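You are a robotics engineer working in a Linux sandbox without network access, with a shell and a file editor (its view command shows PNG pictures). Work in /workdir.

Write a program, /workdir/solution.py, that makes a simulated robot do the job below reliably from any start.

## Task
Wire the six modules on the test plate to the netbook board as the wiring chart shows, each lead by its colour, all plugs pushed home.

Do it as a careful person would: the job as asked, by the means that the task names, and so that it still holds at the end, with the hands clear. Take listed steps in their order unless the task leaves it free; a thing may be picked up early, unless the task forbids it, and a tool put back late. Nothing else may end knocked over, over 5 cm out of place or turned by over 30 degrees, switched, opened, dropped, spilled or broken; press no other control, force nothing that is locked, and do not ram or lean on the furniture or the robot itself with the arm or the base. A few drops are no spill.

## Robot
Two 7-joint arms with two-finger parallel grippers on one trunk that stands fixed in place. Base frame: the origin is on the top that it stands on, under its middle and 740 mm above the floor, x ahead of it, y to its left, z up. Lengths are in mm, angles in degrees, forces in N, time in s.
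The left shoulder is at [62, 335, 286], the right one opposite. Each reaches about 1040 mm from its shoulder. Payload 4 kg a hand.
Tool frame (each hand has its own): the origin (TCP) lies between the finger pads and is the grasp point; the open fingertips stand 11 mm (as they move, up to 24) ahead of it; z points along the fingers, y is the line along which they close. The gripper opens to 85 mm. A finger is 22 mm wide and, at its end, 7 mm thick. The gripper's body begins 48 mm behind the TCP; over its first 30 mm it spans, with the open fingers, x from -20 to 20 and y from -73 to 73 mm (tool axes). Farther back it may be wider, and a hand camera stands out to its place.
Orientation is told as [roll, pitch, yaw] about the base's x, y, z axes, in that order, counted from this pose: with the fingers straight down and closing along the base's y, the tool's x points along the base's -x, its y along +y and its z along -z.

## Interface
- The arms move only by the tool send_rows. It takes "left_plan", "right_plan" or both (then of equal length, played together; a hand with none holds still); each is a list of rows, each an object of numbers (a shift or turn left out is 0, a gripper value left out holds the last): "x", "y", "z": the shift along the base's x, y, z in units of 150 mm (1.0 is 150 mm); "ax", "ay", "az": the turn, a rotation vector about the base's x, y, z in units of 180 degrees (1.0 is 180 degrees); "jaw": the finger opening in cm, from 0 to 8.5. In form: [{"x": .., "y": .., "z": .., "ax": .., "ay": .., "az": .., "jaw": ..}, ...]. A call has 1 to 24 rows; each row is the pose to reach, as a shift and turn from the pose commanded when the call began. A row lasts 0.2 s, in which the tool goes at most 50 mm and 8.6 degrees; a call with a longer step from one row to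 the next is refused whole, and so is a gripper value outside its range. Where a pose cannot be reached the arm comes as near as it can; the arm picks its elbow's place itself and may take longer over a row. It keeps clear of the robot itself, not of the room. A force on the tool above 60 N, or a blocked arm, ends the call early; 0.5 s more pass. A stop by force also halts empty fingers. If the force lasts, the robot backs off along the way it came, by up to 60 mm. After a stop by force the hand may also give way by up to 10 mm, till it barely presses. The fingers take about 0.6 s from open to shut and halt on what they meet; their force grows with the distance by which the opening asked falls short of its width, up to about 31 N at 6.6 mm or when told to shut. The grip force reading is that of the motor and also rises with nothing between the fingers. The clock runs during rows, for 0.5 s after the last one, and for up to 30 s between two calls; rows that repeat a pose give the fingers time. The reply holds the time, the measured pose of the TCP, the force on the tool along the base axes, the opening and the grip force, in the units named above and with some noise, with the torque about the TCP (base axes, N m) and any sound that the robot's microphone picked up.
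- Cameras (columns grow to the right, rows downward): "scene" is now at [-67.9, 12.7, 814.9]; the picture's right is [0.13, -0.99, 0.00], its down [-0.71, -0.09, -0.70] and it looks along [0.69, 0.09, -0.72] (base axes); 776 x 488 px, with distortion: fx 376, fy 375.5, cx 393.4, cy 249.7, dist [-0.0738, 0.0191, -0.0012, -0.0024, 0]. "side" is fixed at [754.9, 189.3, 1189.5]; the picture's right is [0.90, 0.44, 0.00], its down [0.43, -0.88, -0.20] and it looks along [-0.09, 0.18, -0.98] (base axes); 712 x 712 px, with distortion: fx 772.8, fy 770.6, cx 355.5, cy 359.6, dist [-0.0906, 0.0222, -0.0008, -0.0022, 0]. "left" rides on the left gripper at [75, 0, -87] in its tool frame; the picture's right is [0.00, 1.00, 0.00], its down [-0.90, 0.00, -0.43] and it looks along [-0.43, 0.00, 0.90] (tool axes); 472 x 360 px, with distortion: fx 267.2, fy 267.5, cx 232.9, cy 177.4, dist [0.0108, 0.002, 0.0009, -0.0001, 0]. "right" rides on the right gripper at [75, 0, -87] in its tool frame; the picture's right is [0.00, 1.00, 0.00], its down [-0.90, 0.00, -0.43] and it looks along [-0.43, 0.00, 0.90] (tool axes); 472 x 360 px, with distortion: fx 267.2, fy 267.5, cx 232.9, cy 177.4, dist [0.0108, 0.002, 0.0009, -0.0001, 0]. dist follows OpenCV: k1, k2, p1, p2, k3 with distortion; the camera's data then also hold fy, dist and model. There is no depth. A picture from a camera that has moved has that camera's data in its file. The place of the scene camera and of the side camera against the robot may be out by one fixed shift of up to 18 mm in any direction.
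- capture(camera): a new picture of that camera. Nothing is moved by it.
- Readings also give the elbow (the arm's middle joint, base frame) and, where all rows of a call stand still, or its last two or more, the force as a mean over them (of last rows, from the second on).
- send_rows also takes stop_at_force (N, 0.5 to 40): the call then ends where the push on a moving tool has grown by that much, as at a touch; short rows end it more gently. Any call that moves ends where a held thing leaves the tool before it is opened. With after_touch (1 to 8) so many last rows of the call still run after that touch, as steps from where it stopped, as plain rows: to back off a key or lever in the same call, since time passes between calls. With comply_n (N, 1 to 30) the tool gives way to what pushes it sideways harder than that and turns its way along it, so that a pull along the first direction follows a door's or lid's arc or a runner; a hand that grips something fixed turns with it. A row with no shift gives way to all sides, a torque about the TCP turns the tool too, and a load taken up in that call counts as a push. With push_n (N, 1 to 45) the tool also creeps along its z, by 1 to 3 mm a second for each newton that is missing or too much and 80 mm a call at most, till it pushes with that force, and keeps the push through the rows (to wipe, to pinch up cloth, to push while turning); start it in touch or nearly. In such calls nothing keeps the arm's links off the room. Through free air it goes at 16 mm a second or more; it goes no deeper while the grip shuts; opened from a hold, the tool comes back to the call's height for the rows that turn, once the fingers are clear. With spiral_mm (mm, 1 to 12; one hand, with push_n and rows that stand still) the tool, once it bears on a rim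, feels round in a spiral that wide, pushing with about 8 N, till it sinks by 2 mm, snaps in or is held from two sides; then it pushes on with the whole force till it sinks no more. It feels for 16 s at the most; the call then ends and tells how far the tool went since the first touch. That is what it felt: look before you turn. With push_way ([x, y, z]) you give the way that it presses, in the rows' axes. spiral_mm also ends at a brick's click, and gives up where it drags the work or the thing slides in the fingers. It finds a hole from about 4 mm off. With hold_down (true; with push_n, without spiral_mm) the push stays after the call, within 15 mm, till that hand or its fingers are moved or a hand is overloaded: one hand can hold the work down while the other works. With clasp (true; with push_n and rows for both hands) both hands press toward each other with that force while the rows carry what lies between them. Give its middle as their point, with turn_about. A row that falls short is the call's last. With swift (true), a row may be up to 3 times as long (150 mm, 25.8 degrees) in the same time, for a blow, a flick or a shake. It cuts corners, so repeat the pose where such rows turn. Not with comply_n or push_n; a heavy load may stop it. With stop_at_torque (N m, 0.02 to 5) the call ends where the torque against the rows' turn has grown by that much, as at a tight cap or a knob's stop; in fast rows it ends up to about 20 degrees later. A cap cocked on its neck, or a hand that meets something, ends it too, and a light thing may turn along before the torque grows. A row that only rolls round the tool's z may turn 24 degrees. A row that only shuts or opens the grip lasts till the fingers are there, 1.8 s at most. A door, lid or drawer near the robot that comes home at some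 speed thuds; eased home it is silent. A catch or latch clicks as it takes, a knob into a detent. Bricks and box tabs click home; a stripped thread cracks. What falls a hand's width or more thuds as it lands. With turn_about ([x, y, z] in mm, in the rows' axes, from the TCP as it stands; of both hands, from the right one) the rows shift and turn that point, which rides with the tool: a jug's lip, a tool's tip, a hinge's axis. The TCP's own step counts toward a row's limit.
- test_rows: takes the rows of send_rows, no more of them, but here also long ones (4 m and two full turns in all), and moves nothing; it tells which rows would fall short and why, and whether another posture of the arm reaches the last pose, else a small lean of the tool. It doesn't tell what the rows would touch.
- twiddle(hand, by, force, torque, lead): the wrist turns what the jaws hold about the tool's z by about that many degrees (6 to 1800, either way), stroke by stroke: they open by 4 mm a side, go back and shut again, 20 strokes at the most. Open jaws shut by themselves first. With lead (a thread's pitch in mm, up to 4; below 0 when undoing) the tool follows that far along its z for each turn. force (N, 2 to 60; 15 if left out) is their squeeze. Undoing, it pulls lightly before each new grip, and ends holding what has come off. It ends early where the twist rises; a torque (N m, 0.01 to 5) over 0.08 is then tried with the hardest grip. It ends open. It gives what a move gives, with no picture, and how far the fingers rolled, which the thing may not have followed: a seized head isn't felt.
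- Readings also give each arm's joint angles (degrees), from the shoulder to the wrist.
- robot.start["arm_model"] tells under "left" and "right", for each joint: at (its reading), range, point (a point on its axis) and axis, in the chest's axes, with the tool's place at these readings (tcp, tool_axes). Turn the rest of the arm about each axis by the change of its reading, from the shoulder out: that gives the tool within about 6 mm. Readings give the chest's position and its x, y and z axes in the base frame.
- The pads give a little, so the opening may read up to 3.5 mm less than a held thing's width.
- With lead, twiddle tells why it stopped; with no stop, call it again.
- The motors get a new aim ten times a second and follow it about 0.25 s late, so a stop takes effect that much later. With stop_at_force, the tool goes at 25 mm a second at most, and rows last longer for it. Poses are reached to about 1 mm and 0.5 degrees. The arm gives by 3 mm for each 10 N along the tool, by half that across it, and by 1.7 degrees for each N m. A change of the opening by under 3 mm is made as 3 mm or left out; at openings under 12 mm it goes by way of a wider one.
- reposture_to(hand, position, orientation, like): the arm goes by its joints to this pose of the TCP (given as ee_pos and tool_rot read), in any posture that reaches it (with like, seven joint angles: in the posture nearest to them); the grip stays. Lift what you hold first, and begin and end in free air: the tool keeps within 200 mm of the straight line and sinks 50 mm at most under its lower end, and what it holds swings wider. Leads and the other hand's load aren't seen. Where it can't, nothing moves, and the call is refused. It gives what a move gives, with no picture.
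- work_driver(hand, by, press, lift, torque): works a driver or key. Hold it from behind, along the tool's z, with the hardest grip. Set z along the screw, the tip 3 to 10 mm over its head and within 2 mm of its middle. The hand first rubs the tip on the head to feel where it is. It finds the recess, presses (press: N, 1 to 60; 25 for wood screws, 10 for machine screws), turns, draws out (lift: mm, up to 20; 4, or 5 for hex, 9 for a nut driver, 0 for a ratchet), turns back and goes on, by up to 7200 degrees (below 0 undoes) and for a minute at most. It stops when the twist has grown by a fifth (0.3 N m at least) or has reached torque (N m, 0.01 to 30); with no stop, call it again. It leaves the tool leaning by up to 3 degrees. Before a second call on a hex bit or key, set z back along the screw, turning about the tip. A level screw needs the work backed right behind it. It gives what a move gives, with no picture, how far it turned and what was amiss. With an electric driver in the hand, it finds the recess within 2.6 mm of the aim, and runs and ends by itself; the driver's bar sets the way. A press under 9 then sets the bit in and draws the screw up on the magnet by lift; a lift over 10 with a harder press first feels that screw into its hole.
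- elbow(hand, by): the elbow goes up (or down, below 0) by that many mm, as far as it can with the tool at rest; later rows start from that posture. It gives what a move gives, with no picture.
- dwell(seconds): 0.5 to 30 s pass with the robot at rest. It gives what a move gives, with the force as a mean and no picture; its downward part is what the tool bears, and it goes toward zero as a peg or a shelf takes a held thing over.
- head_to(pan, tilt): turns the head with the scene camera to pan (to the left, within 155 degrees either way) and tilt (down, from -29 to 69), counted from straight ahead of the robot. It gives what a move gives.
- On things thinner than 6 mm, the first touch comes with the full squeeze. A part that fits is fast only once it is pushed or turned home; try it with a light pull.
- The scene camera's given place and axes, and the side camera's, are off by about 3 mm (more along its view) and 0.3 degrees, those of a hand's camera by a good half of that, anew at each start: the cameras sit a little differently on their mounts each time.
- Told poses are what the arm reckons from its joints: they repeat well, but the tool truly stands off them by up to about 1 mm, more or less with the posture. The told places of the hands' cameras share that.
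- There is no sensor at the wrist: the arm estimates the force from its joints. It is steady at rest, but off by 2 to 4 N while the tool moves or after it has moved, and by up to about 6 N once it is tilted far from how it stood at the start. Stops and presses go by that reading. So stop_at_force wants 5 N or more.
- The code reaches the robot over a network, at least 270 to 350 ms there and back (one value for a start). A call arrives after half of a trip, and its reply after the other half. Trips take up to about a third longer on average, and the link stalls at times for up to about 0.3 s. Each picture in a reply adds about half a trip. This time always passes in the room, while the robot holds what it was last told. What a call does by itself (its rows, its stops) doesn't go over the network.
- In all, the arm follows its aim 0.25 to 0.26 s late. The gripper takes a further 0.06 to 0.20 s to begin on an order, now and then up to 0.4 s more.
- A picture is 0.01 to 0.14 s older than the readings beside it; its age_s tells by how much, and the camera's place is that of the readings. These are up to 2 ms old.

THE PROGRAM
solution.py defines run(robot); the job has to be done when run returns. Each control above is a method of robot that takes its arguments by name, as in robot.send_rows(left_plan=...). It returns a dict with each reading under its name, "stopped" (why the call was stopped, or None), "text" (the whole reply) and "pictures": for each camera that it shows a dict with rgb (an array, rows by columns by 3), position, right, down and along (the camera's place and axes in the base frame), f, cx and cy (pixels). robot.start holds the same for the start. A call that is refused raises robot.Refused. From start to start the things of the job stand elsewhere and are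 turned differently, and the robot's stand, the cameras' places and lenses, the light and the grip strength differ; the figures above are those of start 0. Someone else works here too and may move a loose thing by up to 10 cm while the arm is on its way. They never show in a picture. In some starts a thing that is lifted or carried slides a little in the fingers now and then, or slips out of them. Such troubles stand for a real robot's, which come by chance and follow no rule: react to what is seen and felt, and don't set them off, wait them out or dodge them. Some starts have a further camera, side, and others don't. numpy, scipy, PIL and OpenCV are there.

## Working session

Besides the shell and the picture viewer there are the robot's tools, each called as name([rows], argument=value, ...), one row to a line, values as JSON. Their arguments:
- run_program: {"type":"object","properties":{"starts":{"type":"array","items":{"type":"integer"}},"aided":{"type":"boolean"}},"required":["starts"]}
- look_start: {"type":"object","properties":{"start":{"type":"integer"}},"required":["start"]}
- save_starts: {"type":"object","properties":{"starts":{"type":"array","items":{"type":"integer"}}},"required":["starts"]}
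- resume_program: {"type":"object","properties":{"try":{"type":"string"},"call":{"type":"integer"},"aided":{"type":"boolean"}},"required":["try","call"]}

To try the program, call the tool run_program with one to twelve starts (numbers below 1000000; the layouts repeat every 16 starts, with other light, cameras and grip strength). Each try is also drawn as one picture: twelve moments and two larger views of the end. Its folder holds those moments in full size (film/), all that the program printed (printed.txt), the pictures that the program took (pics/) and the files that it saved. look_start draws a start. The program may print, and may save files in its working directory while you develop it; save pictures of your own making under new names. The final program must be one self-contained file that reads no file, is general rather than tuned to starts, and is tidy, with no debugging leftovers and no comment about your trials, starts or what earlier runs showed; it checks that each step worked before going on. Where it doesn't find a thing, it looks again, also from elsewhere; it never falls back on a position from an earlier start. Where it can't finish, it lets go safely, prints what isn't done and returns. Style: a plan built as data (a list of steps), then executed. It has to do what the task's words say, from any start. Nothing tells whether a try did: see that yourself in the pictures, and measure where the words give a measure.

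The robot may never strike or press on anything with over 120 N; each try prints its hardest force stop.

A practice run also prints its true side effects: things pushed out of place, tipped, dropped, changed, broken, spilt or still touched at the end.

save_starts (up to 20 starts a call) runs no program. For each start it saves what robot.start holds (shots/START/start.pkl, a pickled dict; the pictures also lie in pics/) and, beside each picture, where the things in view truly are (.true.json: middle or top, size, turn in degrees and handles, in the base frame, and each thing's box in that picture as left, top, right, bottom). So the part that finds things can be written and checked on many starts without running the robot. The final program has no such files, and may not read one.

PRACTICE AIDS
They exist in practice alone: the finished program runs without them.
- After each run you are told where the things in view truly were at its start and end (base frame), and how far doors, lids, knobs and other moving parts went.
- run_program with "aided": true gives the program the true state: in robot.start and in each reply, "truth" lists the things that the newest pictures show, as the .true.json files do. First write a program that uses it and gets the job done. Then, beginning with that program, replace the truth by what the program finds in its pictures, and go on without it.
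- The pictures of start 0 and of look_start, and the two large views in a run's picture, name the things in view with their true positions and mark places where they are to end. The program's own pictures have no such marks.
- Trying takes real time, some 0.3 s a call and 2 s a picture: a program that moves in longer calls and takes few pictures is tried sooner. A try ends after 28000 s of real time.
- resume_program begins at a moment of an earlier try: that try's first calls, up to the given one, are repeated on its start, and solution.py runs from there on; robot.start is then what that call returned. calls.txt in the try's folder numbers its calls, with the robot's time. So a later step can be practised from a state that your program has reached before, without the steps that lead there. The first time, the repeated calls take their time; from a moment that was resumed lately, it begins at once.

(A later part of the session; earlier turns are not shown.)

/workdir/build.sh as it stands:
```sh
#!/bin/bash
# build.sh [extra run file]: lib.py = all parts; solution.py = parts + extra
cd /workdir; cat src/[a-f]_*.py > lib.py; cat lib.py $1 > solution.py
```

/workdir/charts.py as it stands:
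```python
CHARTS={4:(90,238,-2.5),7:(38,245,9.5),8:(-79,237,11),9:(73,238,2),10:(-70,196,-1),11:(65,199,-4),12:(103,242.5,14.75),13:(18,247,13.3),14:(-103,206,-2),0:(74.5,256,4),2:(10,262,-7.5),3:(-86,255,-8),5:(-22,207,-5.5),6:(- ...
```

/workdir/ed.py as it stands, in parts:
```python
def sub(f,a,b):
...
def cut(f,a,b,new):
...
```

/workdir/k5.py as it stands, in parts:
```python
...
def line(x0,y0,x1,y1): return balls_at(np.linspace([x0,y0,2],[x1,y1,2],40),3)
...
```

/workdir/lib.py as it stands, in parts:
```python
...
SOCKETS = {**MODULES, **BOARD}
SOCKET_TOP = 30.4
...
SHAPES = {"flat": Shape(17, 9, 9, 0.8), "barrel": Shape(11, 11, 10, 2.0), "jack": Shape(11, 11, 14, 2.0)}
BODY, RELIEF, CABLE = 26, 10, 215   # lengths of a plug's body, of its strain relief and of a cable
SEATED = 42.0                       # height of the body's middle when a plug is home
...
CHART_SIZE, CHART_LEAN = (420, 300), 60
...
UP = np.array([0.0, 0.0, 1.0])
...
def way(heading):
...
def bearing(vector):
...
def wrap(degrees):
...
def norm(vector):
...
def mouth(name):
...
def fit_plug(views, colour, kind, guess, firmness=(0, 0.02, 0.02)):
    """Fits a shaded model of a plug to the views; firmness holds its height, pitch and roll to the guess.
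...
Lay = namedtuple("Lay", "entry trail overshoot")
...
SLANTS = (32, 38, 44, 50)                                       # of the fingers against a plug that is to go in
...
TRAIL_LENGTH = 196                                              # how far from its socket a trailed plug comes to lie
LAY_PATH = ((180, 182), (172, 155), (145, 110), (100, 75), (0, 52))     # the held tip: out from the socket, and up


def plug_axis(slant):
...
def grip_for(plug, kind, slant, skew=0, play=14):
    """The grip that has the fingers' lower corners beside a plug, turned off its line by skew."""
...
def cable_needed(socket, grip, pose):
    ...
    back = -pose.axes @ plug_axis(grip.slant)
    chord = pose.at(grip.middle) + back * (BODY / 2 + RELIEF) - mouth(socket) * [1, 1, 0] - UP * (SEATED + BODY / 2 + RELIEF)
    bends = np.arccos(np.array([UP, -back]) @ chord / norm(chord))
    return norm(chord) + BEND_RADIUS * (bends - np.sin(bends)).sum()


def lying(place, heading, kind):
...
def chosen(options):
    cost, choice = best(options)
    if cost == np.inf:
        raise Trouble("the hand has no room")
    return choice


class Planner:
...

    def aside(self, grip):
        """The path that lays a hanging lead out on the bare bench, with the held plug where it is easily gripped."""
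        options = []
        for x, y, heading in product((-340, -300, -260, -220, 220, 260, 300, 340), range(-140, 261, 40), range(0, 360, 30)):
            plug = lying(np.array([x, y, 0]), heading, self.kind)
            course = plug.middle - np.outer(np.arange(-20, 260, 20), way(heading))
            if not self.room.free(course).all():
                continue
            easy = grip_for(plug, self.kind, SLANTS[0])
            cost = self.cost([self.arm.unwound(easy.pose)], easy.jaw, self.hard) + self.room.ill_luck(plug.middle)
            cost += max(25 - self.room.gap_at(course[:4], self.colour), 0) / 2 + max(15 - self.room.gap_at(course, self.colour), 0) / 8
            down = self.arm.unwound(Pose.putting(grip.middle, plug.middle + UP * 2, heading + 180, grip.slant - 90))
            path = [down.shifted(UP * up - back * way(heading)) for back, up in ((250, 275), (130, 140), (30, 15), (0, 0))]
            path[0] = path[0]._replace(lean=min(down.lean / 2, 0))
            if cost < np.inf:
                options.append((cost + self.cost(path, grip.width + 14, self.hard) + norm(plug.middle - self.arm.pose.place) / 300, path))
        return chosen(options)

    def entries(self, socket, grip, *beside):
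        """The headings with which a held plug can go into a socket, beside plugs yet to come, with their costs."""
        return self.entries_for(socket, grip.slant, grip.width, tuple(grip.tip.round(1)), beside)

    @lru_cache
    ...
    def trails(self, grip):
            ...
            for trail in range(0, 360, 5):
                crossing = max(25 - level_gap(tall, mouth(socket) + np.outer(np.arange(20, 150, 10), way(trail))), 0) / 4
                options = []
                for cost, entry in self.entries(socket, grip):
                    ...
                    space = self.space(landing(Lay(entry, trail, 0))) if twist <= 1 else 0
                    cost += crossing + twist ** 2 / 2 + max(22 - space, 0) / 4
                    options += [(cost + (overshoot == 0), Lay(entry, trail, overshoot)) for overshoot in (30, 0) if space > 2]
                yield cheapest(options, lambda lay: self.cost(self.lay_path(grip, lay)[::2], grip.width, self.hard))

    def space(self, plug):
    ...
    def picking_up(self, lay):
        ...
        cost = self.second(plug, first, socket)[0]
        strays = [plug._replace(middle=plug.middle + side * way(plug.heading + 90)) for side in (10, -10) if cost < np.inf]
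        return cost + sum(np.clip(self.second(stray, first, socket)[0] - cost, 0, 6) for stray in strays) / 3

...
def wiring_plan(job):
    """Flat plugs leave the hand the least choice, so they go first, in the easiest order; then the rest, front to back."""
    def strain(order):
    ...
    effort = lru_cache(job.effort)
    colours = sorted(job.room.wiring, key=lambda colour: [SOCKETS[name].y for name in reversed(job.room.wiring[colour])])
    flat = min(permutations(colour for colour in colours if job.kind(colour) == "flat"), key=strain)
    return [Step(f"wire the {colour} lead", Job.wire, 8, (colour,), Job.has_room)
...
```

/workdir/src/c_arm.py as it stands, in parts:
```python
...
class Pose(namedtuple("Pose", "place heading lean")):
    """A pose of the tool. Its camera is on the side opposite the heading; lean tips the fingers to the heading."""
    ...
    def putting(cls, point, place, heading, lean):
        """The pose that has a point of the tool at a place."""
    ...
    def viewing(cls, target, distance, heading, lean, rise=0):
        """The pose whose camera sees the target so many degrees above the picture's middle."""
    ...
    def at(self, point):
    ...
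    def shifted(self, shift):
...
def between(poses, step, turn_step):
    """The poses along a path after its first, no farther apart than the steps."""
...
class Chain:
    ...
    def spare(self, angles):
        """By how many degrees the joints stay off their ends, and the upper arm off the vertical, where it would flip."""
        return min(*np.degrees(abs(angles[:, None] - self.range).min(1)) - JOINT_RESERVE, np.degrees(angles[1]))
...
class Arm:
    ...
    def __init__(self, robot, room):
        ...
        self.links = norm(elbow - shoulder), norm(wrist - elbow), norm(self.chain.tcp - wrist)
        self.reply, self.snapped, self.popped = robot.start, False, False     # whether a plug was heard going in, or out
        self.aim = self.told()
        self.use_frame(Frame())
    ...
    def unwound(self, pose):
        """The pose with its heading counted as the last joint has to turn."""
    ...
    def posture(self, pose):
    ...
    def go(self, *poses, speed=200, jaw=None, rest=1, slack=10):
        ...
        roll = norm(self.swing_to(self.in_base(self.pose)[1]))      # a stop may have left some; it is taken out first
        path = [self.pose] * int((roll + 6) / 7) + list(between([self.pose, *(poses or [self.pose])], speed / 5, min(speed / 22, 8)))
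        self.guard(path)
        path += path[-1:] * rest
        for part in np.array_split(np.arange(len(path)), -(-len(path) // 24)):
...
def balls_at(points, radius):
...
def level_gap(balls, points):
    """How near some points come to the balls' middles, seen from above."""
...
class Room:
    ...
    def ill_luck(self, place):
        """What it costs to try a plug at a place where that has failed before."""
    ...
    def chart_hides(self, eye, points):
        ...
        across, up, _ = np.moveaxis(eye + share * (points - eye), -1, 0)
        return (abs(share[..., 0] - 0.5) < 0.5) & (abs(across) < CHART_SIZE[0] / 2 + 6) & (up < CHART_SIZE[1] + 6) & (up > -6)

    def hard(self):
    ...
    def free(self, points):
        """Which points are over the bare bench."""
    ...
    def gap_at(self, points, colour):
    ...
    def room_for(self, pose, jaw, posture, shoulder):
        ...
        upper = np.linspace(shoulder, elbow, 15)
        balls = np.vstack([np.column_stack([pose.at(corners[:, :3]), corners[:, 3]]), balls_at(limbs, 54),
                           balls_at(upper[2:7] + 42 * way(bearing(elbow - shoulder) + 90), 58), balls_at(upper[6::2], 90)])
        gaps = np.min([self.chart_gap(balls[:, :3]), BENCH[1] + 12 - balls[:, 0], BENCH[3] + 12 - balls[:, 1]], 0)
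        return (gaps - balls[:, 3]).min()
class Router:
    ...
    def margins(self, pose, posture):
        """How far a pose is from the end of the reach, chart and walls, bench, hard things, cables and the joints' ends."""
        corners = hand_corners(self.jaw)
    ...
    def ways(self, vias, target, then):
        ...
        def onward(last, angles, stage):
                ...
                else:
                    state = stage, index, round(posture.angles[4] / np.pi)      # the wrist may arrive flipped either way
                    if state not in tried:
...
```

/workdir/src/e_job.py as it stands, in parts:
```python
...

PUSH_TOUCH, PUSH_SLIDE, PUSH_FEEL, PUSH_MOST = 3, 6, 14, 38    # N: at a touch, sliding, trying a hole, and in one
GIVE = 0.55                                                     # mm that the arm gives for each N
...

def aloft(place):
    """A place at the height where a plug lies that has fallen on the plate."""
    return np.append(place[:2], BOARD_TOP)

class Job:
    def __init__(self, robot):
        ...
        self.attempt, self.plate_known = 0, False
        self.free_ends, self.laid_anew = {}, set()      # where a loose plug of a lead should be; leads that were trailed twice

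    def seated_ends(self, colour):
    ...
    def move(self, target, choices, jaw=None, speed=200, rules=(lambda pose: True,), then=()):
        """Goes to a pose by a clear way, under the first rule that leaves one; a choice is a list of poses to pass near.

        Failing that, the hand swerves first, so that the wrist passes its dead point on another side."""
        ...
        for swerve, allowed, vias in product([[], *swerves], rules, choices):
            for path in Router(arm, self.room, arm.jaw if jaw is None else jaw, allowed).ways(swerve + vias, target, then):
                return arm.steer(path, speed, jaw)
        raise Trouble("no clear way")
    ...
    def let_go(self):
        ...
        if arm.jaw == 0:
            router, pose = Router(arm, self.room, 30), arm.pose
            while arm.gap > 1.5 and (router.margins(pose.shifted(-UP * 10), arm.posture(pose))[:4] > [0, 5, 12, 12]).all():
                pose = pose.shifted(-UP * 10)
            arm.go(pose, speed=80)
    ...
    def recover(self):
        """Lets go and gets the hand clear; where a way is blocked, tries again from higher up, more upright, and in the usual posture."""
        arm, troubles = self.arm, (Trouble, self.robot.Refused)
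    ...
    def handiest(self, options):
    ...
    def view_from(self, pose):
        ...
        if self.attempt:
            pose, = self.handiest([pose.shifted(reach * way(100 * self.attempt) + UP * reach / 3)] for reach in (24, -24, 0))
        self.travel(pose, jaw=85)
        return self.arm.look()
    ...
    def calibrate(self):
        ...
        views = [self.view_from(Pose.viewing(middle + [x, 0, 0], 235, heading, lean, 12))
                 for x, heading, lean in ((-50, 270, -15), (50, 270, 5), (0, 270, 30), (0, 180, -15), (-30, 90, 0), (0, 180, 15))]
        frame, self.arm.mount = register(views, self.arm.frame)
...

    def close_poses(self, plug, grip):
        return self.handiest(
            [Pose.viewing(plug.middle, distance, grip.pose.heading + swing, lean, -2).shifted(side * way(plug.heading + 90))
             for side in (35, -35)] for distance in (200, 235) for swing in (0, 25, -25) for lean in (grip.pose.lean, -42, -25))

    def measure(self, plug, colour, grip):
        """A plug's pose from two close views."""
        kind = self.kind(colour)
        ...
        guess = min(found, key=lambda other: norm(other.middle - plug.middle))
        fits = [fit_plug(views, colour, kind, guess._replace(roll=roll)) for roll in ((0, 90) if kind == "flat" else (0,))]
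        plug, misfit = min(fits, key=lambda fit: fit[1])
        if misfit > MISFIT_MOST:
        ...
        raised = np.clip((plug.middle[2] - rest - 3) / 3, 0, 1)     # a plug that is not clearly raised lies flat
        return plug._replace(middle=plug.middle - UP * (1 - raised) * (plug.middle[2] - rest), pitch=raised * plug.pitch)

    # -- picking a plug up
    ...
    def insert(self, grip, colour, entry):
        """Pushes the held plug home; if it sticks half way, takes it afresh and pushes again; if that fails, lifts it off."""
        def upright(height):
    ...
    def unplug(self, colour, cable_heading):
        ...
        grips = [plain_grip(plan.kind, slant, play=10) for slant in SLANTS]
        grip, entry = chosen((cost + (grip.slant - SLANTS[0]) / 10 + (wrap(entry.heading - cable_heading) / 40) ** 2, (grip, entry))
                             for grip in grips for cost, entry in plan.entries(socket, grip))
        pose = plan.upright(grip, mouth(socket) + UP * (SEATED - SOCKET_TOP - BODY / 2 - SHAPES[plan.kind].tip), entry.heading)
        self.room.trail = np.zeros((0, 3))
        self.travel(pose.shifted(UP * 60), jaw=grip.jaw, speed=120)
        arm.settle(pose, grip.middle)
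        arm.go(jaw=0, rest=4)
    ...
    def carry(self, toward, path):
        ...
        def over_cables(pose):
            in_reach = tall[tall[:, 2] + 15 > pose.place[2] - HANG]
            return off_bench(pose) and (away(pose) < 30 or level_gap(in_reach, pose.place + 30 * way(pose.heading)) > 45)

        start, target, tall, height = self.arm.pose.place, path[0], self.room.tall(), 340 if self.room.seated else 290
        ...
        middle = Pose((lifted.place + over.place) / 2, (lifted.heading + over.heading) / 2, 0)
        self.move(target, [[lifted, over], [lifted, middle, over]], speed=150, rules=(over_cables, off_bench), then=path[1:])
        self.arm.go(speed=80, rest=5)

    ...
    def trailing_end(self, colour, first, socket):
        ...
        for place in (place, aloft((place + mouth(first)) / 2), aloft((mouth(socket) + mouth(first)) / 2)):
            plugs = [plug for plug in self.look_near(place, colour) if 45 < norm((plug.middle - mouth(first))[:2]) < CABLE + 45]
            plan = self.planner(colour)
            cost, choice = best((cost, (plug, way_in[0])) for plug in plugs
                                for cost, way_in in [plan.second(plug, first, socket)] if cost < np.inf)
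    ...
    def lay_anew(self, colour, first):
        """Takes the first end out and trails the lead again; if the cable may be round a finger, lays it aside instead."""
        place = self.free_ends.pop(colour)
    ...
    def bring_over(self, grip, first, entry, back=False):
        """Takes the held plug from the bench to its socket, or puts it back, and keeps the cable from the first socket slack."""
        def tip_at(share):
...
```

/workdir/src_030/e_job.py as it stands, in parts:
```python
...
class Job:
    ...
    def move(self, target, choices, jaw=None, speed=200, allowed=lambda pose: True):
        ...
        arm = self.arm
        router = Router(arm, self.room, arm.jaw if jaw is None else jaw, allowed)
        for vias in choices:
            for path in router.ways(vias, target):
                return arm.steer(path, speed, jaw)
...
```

```bash
cd /workdir; cp lib.py /tmp/lib_before.py; cat > /tmp/p.py <<'EOF'
from ed import *
c,d,e,f='c_arm.py','d_job.py','e_job.py','f_run.py'
sub(c,'"""By how many degrees the joints stay off their ends, and the upper arm off the vertical, where it would flip."""','"""By how many degrees the joints stay off their ends, and the upper arm off the vertical, where it flips."""')
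sub(c,'''        self.reply, self.snapped, self.popped = robot.start, False, False     # whether a plug was heard going in, or out
''','''        self.reply = robot.start
        self.snapped, self.popped = False, False        # whether a plug was heard going in, or coming out
''')
sub(c,'''        path = [self.pose] * int((roll + 6) / 7) + list(between([self.pose, *(poses or [self.pose])], speed / 5, min(speed / 22, 8)))
''','''        path = [self.pose] * int((roll + 6) / 7)
        path += between([self.pose, *(poses or [self.pose])], speed / 5, min(speed / 22, 8))
''')
sub(c,'''        return (abs(share[..., 0] - 0.5) < 0.5) & (abs(across) < CHART_SIZE[0] / 2 + 6) & (up < CHART_SIZE[1] + 6) & (up > -6)
''','''        on_chart = (abs(across) < CHART_SIZE[0] / 2 + 6) & (up < CHART_SIZE[1] + 6) & (up > -6)
        return on_chart & (abs(share[..., 0] - 0.5) < 0.5)
''')
sub(c,'''        balls = np.vstack([np.column_stack([pose.at(corners[:, :3]), corners[:, 3]]), balls_at(limbs, 54),
                           balls_at(upper[2:7] + 42 * way(bearing(elbow - shoulder) + 90), 58), balls_at(upper[6::2], 90)])
''','''        bulge = upper[2:7] + 42 * way(bearing(elbow - shoulder) + 90)
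        balls = np.vstack([np.column_stack([pose.at(corners[:, :3]), corners[:, 3]]),
                           balls_at(limbs, 54), balls_at(bulge, 58), balls_at(upper[6::2], 90)])
''')
sub(c,'''"""How far a pose is from the end of the reach, chart and walls, bench, hard things, cables and the joints' ends."""''','''"""A pose's margins: in reach, to chart and walls, bench, hard things, cables, and the joints' ends."""''')
sub(c,'# the wrist may arrive flipped either way','# the wrist may arrive flipped')
sub(d,'''    chord = pose.at(grip.middle) + back * (BODY / 2 + RELIEF) - mouth(socket) * [1, 1, 0] - UP * (SEATED + BODY / 2 + RELIEF)
''','''    root = mouth(socket) * [1, 1, 0] + UP * (SEATED + BODY / 2 + RELIEF)
    chord = pose.at(grip.middle) + back * (BODY / 2 + RELIEF) - root
''')
cut(d,'    def aside(self, grip):','    def entries(self','''    def aside(self, grip):
        """The path that lays a hanging lead out beside the plate, with the held plug where it is easily gripped."""
        options = []
        for side, x, y, heading in product((-1, 1), range(220, 341, 40), range(-140, 261, 40), range(0, 360, 30)):
            plug = lying(np.array([side * x, y, 0]), heading, self.kind)
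            course = plug.middle - np.outer(np.arange(-20, 260, 20), way(heading))
            if not self.room.free(course).all():
                continue
            easy = grip_for(plug, self.kind, SLANTS[0])
            cost = self.cost([self.arm.unwound(easy.pose)], easy.jaw, self.hard) + self.room.ill_luck(plug.middle)
            if cost == np.inf:
                continue
            cost += max(25 - self.room.gap_at(course[:4], self.colour), 0) / 2
            cost += max(15 - self.room.gap_at(course, self.colour), 0) / 8
            cost += norm(plug.middle - self.arm.pose.place) / 300
            down = self.arm.unwound(Pose.putting(grip.middle, plug.middle + UP * 2, heading + 180, grip.slant - 90))
            path = [down.shifted(UP * up - back * way(heading)) for back, up in ASIDE_PATH]
            path[0] = path[0]._replace(lean=min(down.lean / 2, 0))
            options.append((cost + self.cost(path, grip.width + 14, self.hard), path))
        return chosen(options)

''')
sub(d,'''# the held tip: out from the socket, and up
''','''# the held tip: out from the socket, and up
ASIDE_PATH = ((250, 275), (130, 140), (30, 15), (0, 0))                 # the hand: back from where it lets go, and up
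''')
sub(d,'''                crossing = max(25 - level_gap(tall, mouth(socket) + np.outer(np.arange(20, 150, 10), way(trail))), 0) / 4
''','''                course = mouth(socket) + np.outer(np.arange(20, 150, 10), way(trail))
                crossing = max(25 - level_gap(tall, course), 0) / 4
''')
sub(d,'''                    cost += crossing + twist ** 2 / 2 + max(22 - space, 0) / 4
                    options += [(cost + (overshoot == 0), Lay(entry, trail, overshoot)) for overshoot in (30, 0) if space > 2]
''','''                    cost += crossing + twist ** 2 / 2 + max(22 - space, 0) / 4
                    if space > 2:
                        options += [(cost, Lay(entry, trail, 30)), (cost + 1, Lay(entry, trail, 0))]
''')
sub(d,'''        strays = [plug._replace(middle=plug.middle + side * way(plug.heading + 90)) for side in (10, -10) if cost < np.inf]
''','''        if cost == np.inf:
            return cost
        strays = [plug._replace(middle=plug.middle + side * way(plug.heading + 90)) for side in (10, -10)]
''')
cut(e,'PUSH_TOUCH, PUSH_SLIDE','\n\ndef aloft','''PUSH_TOUCH, PUSH_SLIDE = 3, 6                   # N at a touch, and while the tip slides over a socket
PUSH_FEEL, PUSH_MOST = 14, 38                   # N to try for the hole, and at most in it
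GIVE = 0.55                                     # mm that the arm gives for each N
SEARCH_LINES = (0, 2, -2, 4, -4, 6, -6, 8)      # where the tip feels for the hole, off the socket's middle
SEARCH_WIDTH = 4.5                              # how far it slides to either side on each line
PIVOT = 1.4                                     # degrees that a plug has turned in the fingers, per mm at its tip
CABLE_PLAY = 22                                 # how far a seated cable may be off its rough course
HANG = 215                                      # how far a lead hangs down from the hand
HOME = Pose(np.array([-30, 0, 260]), 225, 0)
HEAD_PANS = (20, 50, -15, 80, -50)              # where the head looks for the plate, one after the other
CHART_VIEWS = ((-60, 85, 275), (20, 65, 290), (-100, 40, 300), (60, 30, 300))

# Views of the plate: the x (for the sockets) or y (for the plugs) that is looked at, and the hand's heading and lean.
SOCKET_VIEWS = ((-50, 270, -15), (50, 270, 5), (0, 270, 30), (0, 180, -15), (-30, 90, 0), (0, 180, 15))
INSPECTION_VIEWS = ((15, 270, 15), (0, 270, 5), (0, 90, 5), (-15, 90, 15))
''')
sub(e,'for x, heading, lean in ((-50, 270, -15), (50, 270, 5), (0, 270, 30), (0, 180, -15), (-30, 90, 0), (0, 180, 15))]','for x, heading, lean in SOCKET_VIEWS]')
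sub(e,'''        self.free_ends, self.laid_anew = {}, set()      # where a loose plug of a lead should be; leads that were trailed twice
''','''        self.free_ends = {}         # where a loose plug of each lead should be
        self.laid_anew = set()      # the leads that have been trailed twice
''')
sub(e,'''"""Goes to a pose by a clear way, under the first rule that leaves one; a choice is a list of poses to pass near.
''','''"""Goes to a pose by a clear way, under the first rule that leaves one; a choice lists poses to pass near.
''')
sub(e,'''            for path in Router(arm, self.room, arm.jaw if jaw is None else jaw, allowed).ways(swerve + vias, target, then):
''','''            router = Router(arm, self.room, arm.jaw if jaw is None else jaw, allowed)
            for path in router.ways(swerve + vias, target, then):
''')
sub(e,'''            router, pose = Router(arm, self.room, 30), arm.pose
            while arm.gap > 1.5 and (router.margins(pose.shifted(-UP * 10), arm.posture(pose))[:4] > [0, 5, 12, 12]).all():
''','''            router, pose, least = Router(arm, self.room, 30), arm.pose, [0, 5, 12, 12]
            while arm.gap > 1.5 and (router.margins(pose.shifted(-UP * 10), arm.posture(pose))[:4] > least).all():
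''')
sub(e,'"""Lets go and gets the hand clear; where a way is blocked, tries again from higher up, more upright, and in the usual posture."""','"""Lets go and gets the hand clear; if that is blocked, from higher up, more upright, in the usual posture."""')
sub(e,'''            pose, = self.handiest([pose.shifted(reach * way(100 * self.attempt) + UP * reach / 3)] for reach in (24, -24, 0))
''','''            elsewhere = way(100 * self.attempt) + UP / 3
            pose, = self.handiest([pose.shifted(reach * elsewhere)] for reach in (24, -24, 0))
''')
cut(e,'    def close_poses(self','    def measure(','''    def close_poses(self, plug, grip):
        """Two close views of a plug, from either side of its line."""
        middles = (Pose.viewing(plug.middle, distance, grip.pose.heading + swing, lean, -2)
                   for distance, swing, lean in product((200, 235), (0, 25, -25), (grip.pose.lean, -42, -25)))
        return self.handiest([pose.shifted(side * way(plug.heading + 90)) for side in (35, -35)] for pose in middles)

''')
sub(e,'''        fits = [fit_plug(views, colour, kind, guess._replace(roll=roll)) for roll in ((0, 90) if kind == "flat" else (0,))]
''','''        rolls = (0, 90) if kind == "flat" else (0,)
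        fits = [fit_plug(views, colour, kind, guess._replace(roll=roll)) for roll in rolls]
''')
sub(e,'''        return plug._replace(middle=plug.middle - UP * (1 - raised) * (plug.middle[2] - rest), pitch=raised * plug.pitch)
''','''        middle = plug.middle - UP * (1 - raised) * (plug.middle[2] - rest)
        return plug._replace(middle=middle, pitch=raised * plug.pitch)
''')
sub(e,'"""Pushes the held plug home; if it sticks half way, takes it afresh and pushes again; if that fails, lifts it off."""','"""Pushes the held plug home; if it sticks half way, takes it afresh; if that fails too, lifts it off."""')
sub(e,'''        grip, entry = chosen((cost + (grip.slant - SLANTS[0]) / 10 + (wrap(entry.heading - cable_heading) / 40) ** 2, (grip, entry))
                             for grip in grips for cost, entry in plan.entries(socket, grip))
        pose = plan.upright(grip, mouth(socket) + UP * (SEATED - SOCKET_TOP - BODY / 2 - SHAPES[plan.kind].tip), entry.heading)
''','''        grip, entry = chosen(
            (cost + (grip.slant - SLANTS[0]) / 10 + (wrap(entry.heading - cable_heading) / 40) ** 2, (grip, entry))
            for grip in grips for cost, entry in plan.entries(socket, grip))
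        tip = mouth(socket) + UP * (SEATED - SOCKET_TOP - BODY / 2 - SHAPES[plan.kind].tip)
        pose = plan.upright(grip, tip, entry.heading)
''')
sub(e,'''            return off_bench(pose) and (away(pose) < 30 or level_gap(in_reach, pose.place + 30 * way(pose.heading)) > 45)
''','''            gap = level_gap(in_reach, pose.place + 30 * way(pose.heading))
            return off_bench(pose) and (away(pose) < 30 or gap > 45)
''')
sub(e,'''        self.move(target, [[lifted, over], [lifted, middle, over]], speed=150, rules=(over_cables, off_bench), then=path[1:])
''','''        choices = [[lifted, over], [lifted, middle, over]]
        self.move(target, choices, speed=150, rules=(over_cables, off_bench), then=path[1:])
''')
sub(e,'''            plugs = [plug for plug in self.look_near(place, colour) if 45 < norm((plug.middle - mouth(first))[:2]) < CABLE + 45]
''','''            plugs = [plug for plug in self.look_near(place, colour)
                     if 45 < norm((plug.middle - mouth(first))[:2]) < CABLE + 45]
''')
sub(e,'"""Takes the first end out and trails the lead again; if the cable may be round a finger, lays it aside instead."""','"""Takes the first end out and trails the lead again; if the cable may be round a finger, lays it aside."""')
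sub(e,'"""Takes the held plug from the bench to its socket, or puts it back, and keeps the cable from the first socket slack."""','"""Takes the held plug from the bench to its socket, or puts it back, with its cable slack all the way."""')
sub(f,'"""Flat plugs leave the hand the least choice, so they go first, in the easiest order; then the rest, front to back."""','"""Flat plugs leave the hand least choice and go first, in the easiest order; then the rest, front to back."""')
sub(f,'''    colours = sorted(job.room.wiring, key=lambda colour: [SOCKETS[name].y for name in reversed(job.room.wiring[colour])])
''','''    wiring = job.room.wiring
    colours = sorted(wiring, key=lambda colour: [SOCKETS[name].y for name in reversed(wiring[colour])])
''')
EOF
cp -r src /tmp/src_before; python3 /tmp/p.py && ./build.sh /dev/null && python3 lint.py; tail -1 /tmp/sa.txt; grep -n -i "trial\|debug\|start [0-9]\|run [0-9]\|earlier\|todo\|open(" solution.py; sed -n '/^PUSH_TOUCH/,/^class Job/p' solution.py
```

```text
1772 lines; over 120: 0 over 130: 0
3 ok 475s cpu 207 ['obwgry'] 
PUSH_TOUCH, PUSH_SLIDE = 3, 6                   # N at a touch, and while the tip slides over a socket
PUSH_FEEL, PUSH_MOST = 14, 38                   # N to try for the hole, and at most in it
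GIVE = 0.55                                     # mm that the arm gives for each N
SEARCH_LINES = (0, 2, -2, 4, -4, 6, -6, 8)      # where the tip feels for the hole, off the socket's middle
SEARCH_WIDTH = 4.5                              # how far it slides to either side on each line
PIVOT = 1.4                                     # degrees that a plug has turned in the fingers, per mm at its tip
CABLE_PLAY = 22                                 # how far a seated cable may be off its rough course
HANG = 215                                      # how far a lead hangs down from the hand
HOME = Pose(np.array([-30, 0, 260]), 225, 0)
HEAD_PANS = (20, 50, -15, 80, -50)              # where the head looks for the plate, one after the other
CHART_VIEWS = ((-60, 85, 275), (20, 65, 290), (-100, 40, 300), (60, 30, 300))

# Views of the plate: the x (for the sockets) or y (for the plugs) that is looked at, and the hand's heading and lean.
SOCKET_VIEWS = ((-50, 270, -15), (50, 270, 5), (0, 270, 30), (0, 180, -15), (-30, 90, 0), (0, 180, 15))
INSPECTION_VIEWS = ((15, 270, 15), (0, 270, 5), (0, 90, 5), (-15, 90, 15))


def aloft(place):
    """A place at the height where a plug lies that has fallen on the plate."""
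    return np.append(place[:2], BOARD_TOP)


class Job:
```

```bash
cd /workdir; export OMP_NUM_THREADS=1; sleep 100; tail -1 /tmp/sa.txt; python3 smoke.py 17 | grep -v "dev " | tail -4; (timeout 440 python3 sim.py 0 10 > /tmp/sa.txt 2>&1 &  UNPLUG=1 timeout 440 python3 sim.py 0 0 > /tmp/sb.txt 2>&1; wait); cat /tmp/sa.txt /tmp/sb.txt | cut -c1-250; grep -c "^==" /tmp/sim0.txt
```

```text
4 ok 460s cpu 228 ['obwgry'] 
Trying to wire the blue lead: the plug is not in the fingers
[]
10 ok 549s cpu 189 ['bwogry', 'green:the hand has'] 
0 ok 648s cpu 222 ['bwogry'] 
6
```

```bash
cd /workdir; ./build.sh /dev/null; rm -rf src_039; cp -r src src_039; cp solution.py clean_039.py; md5sum solution.py
```

```text
dd1be414d2fcba2e5a82a5b00947c636  solution.py
```

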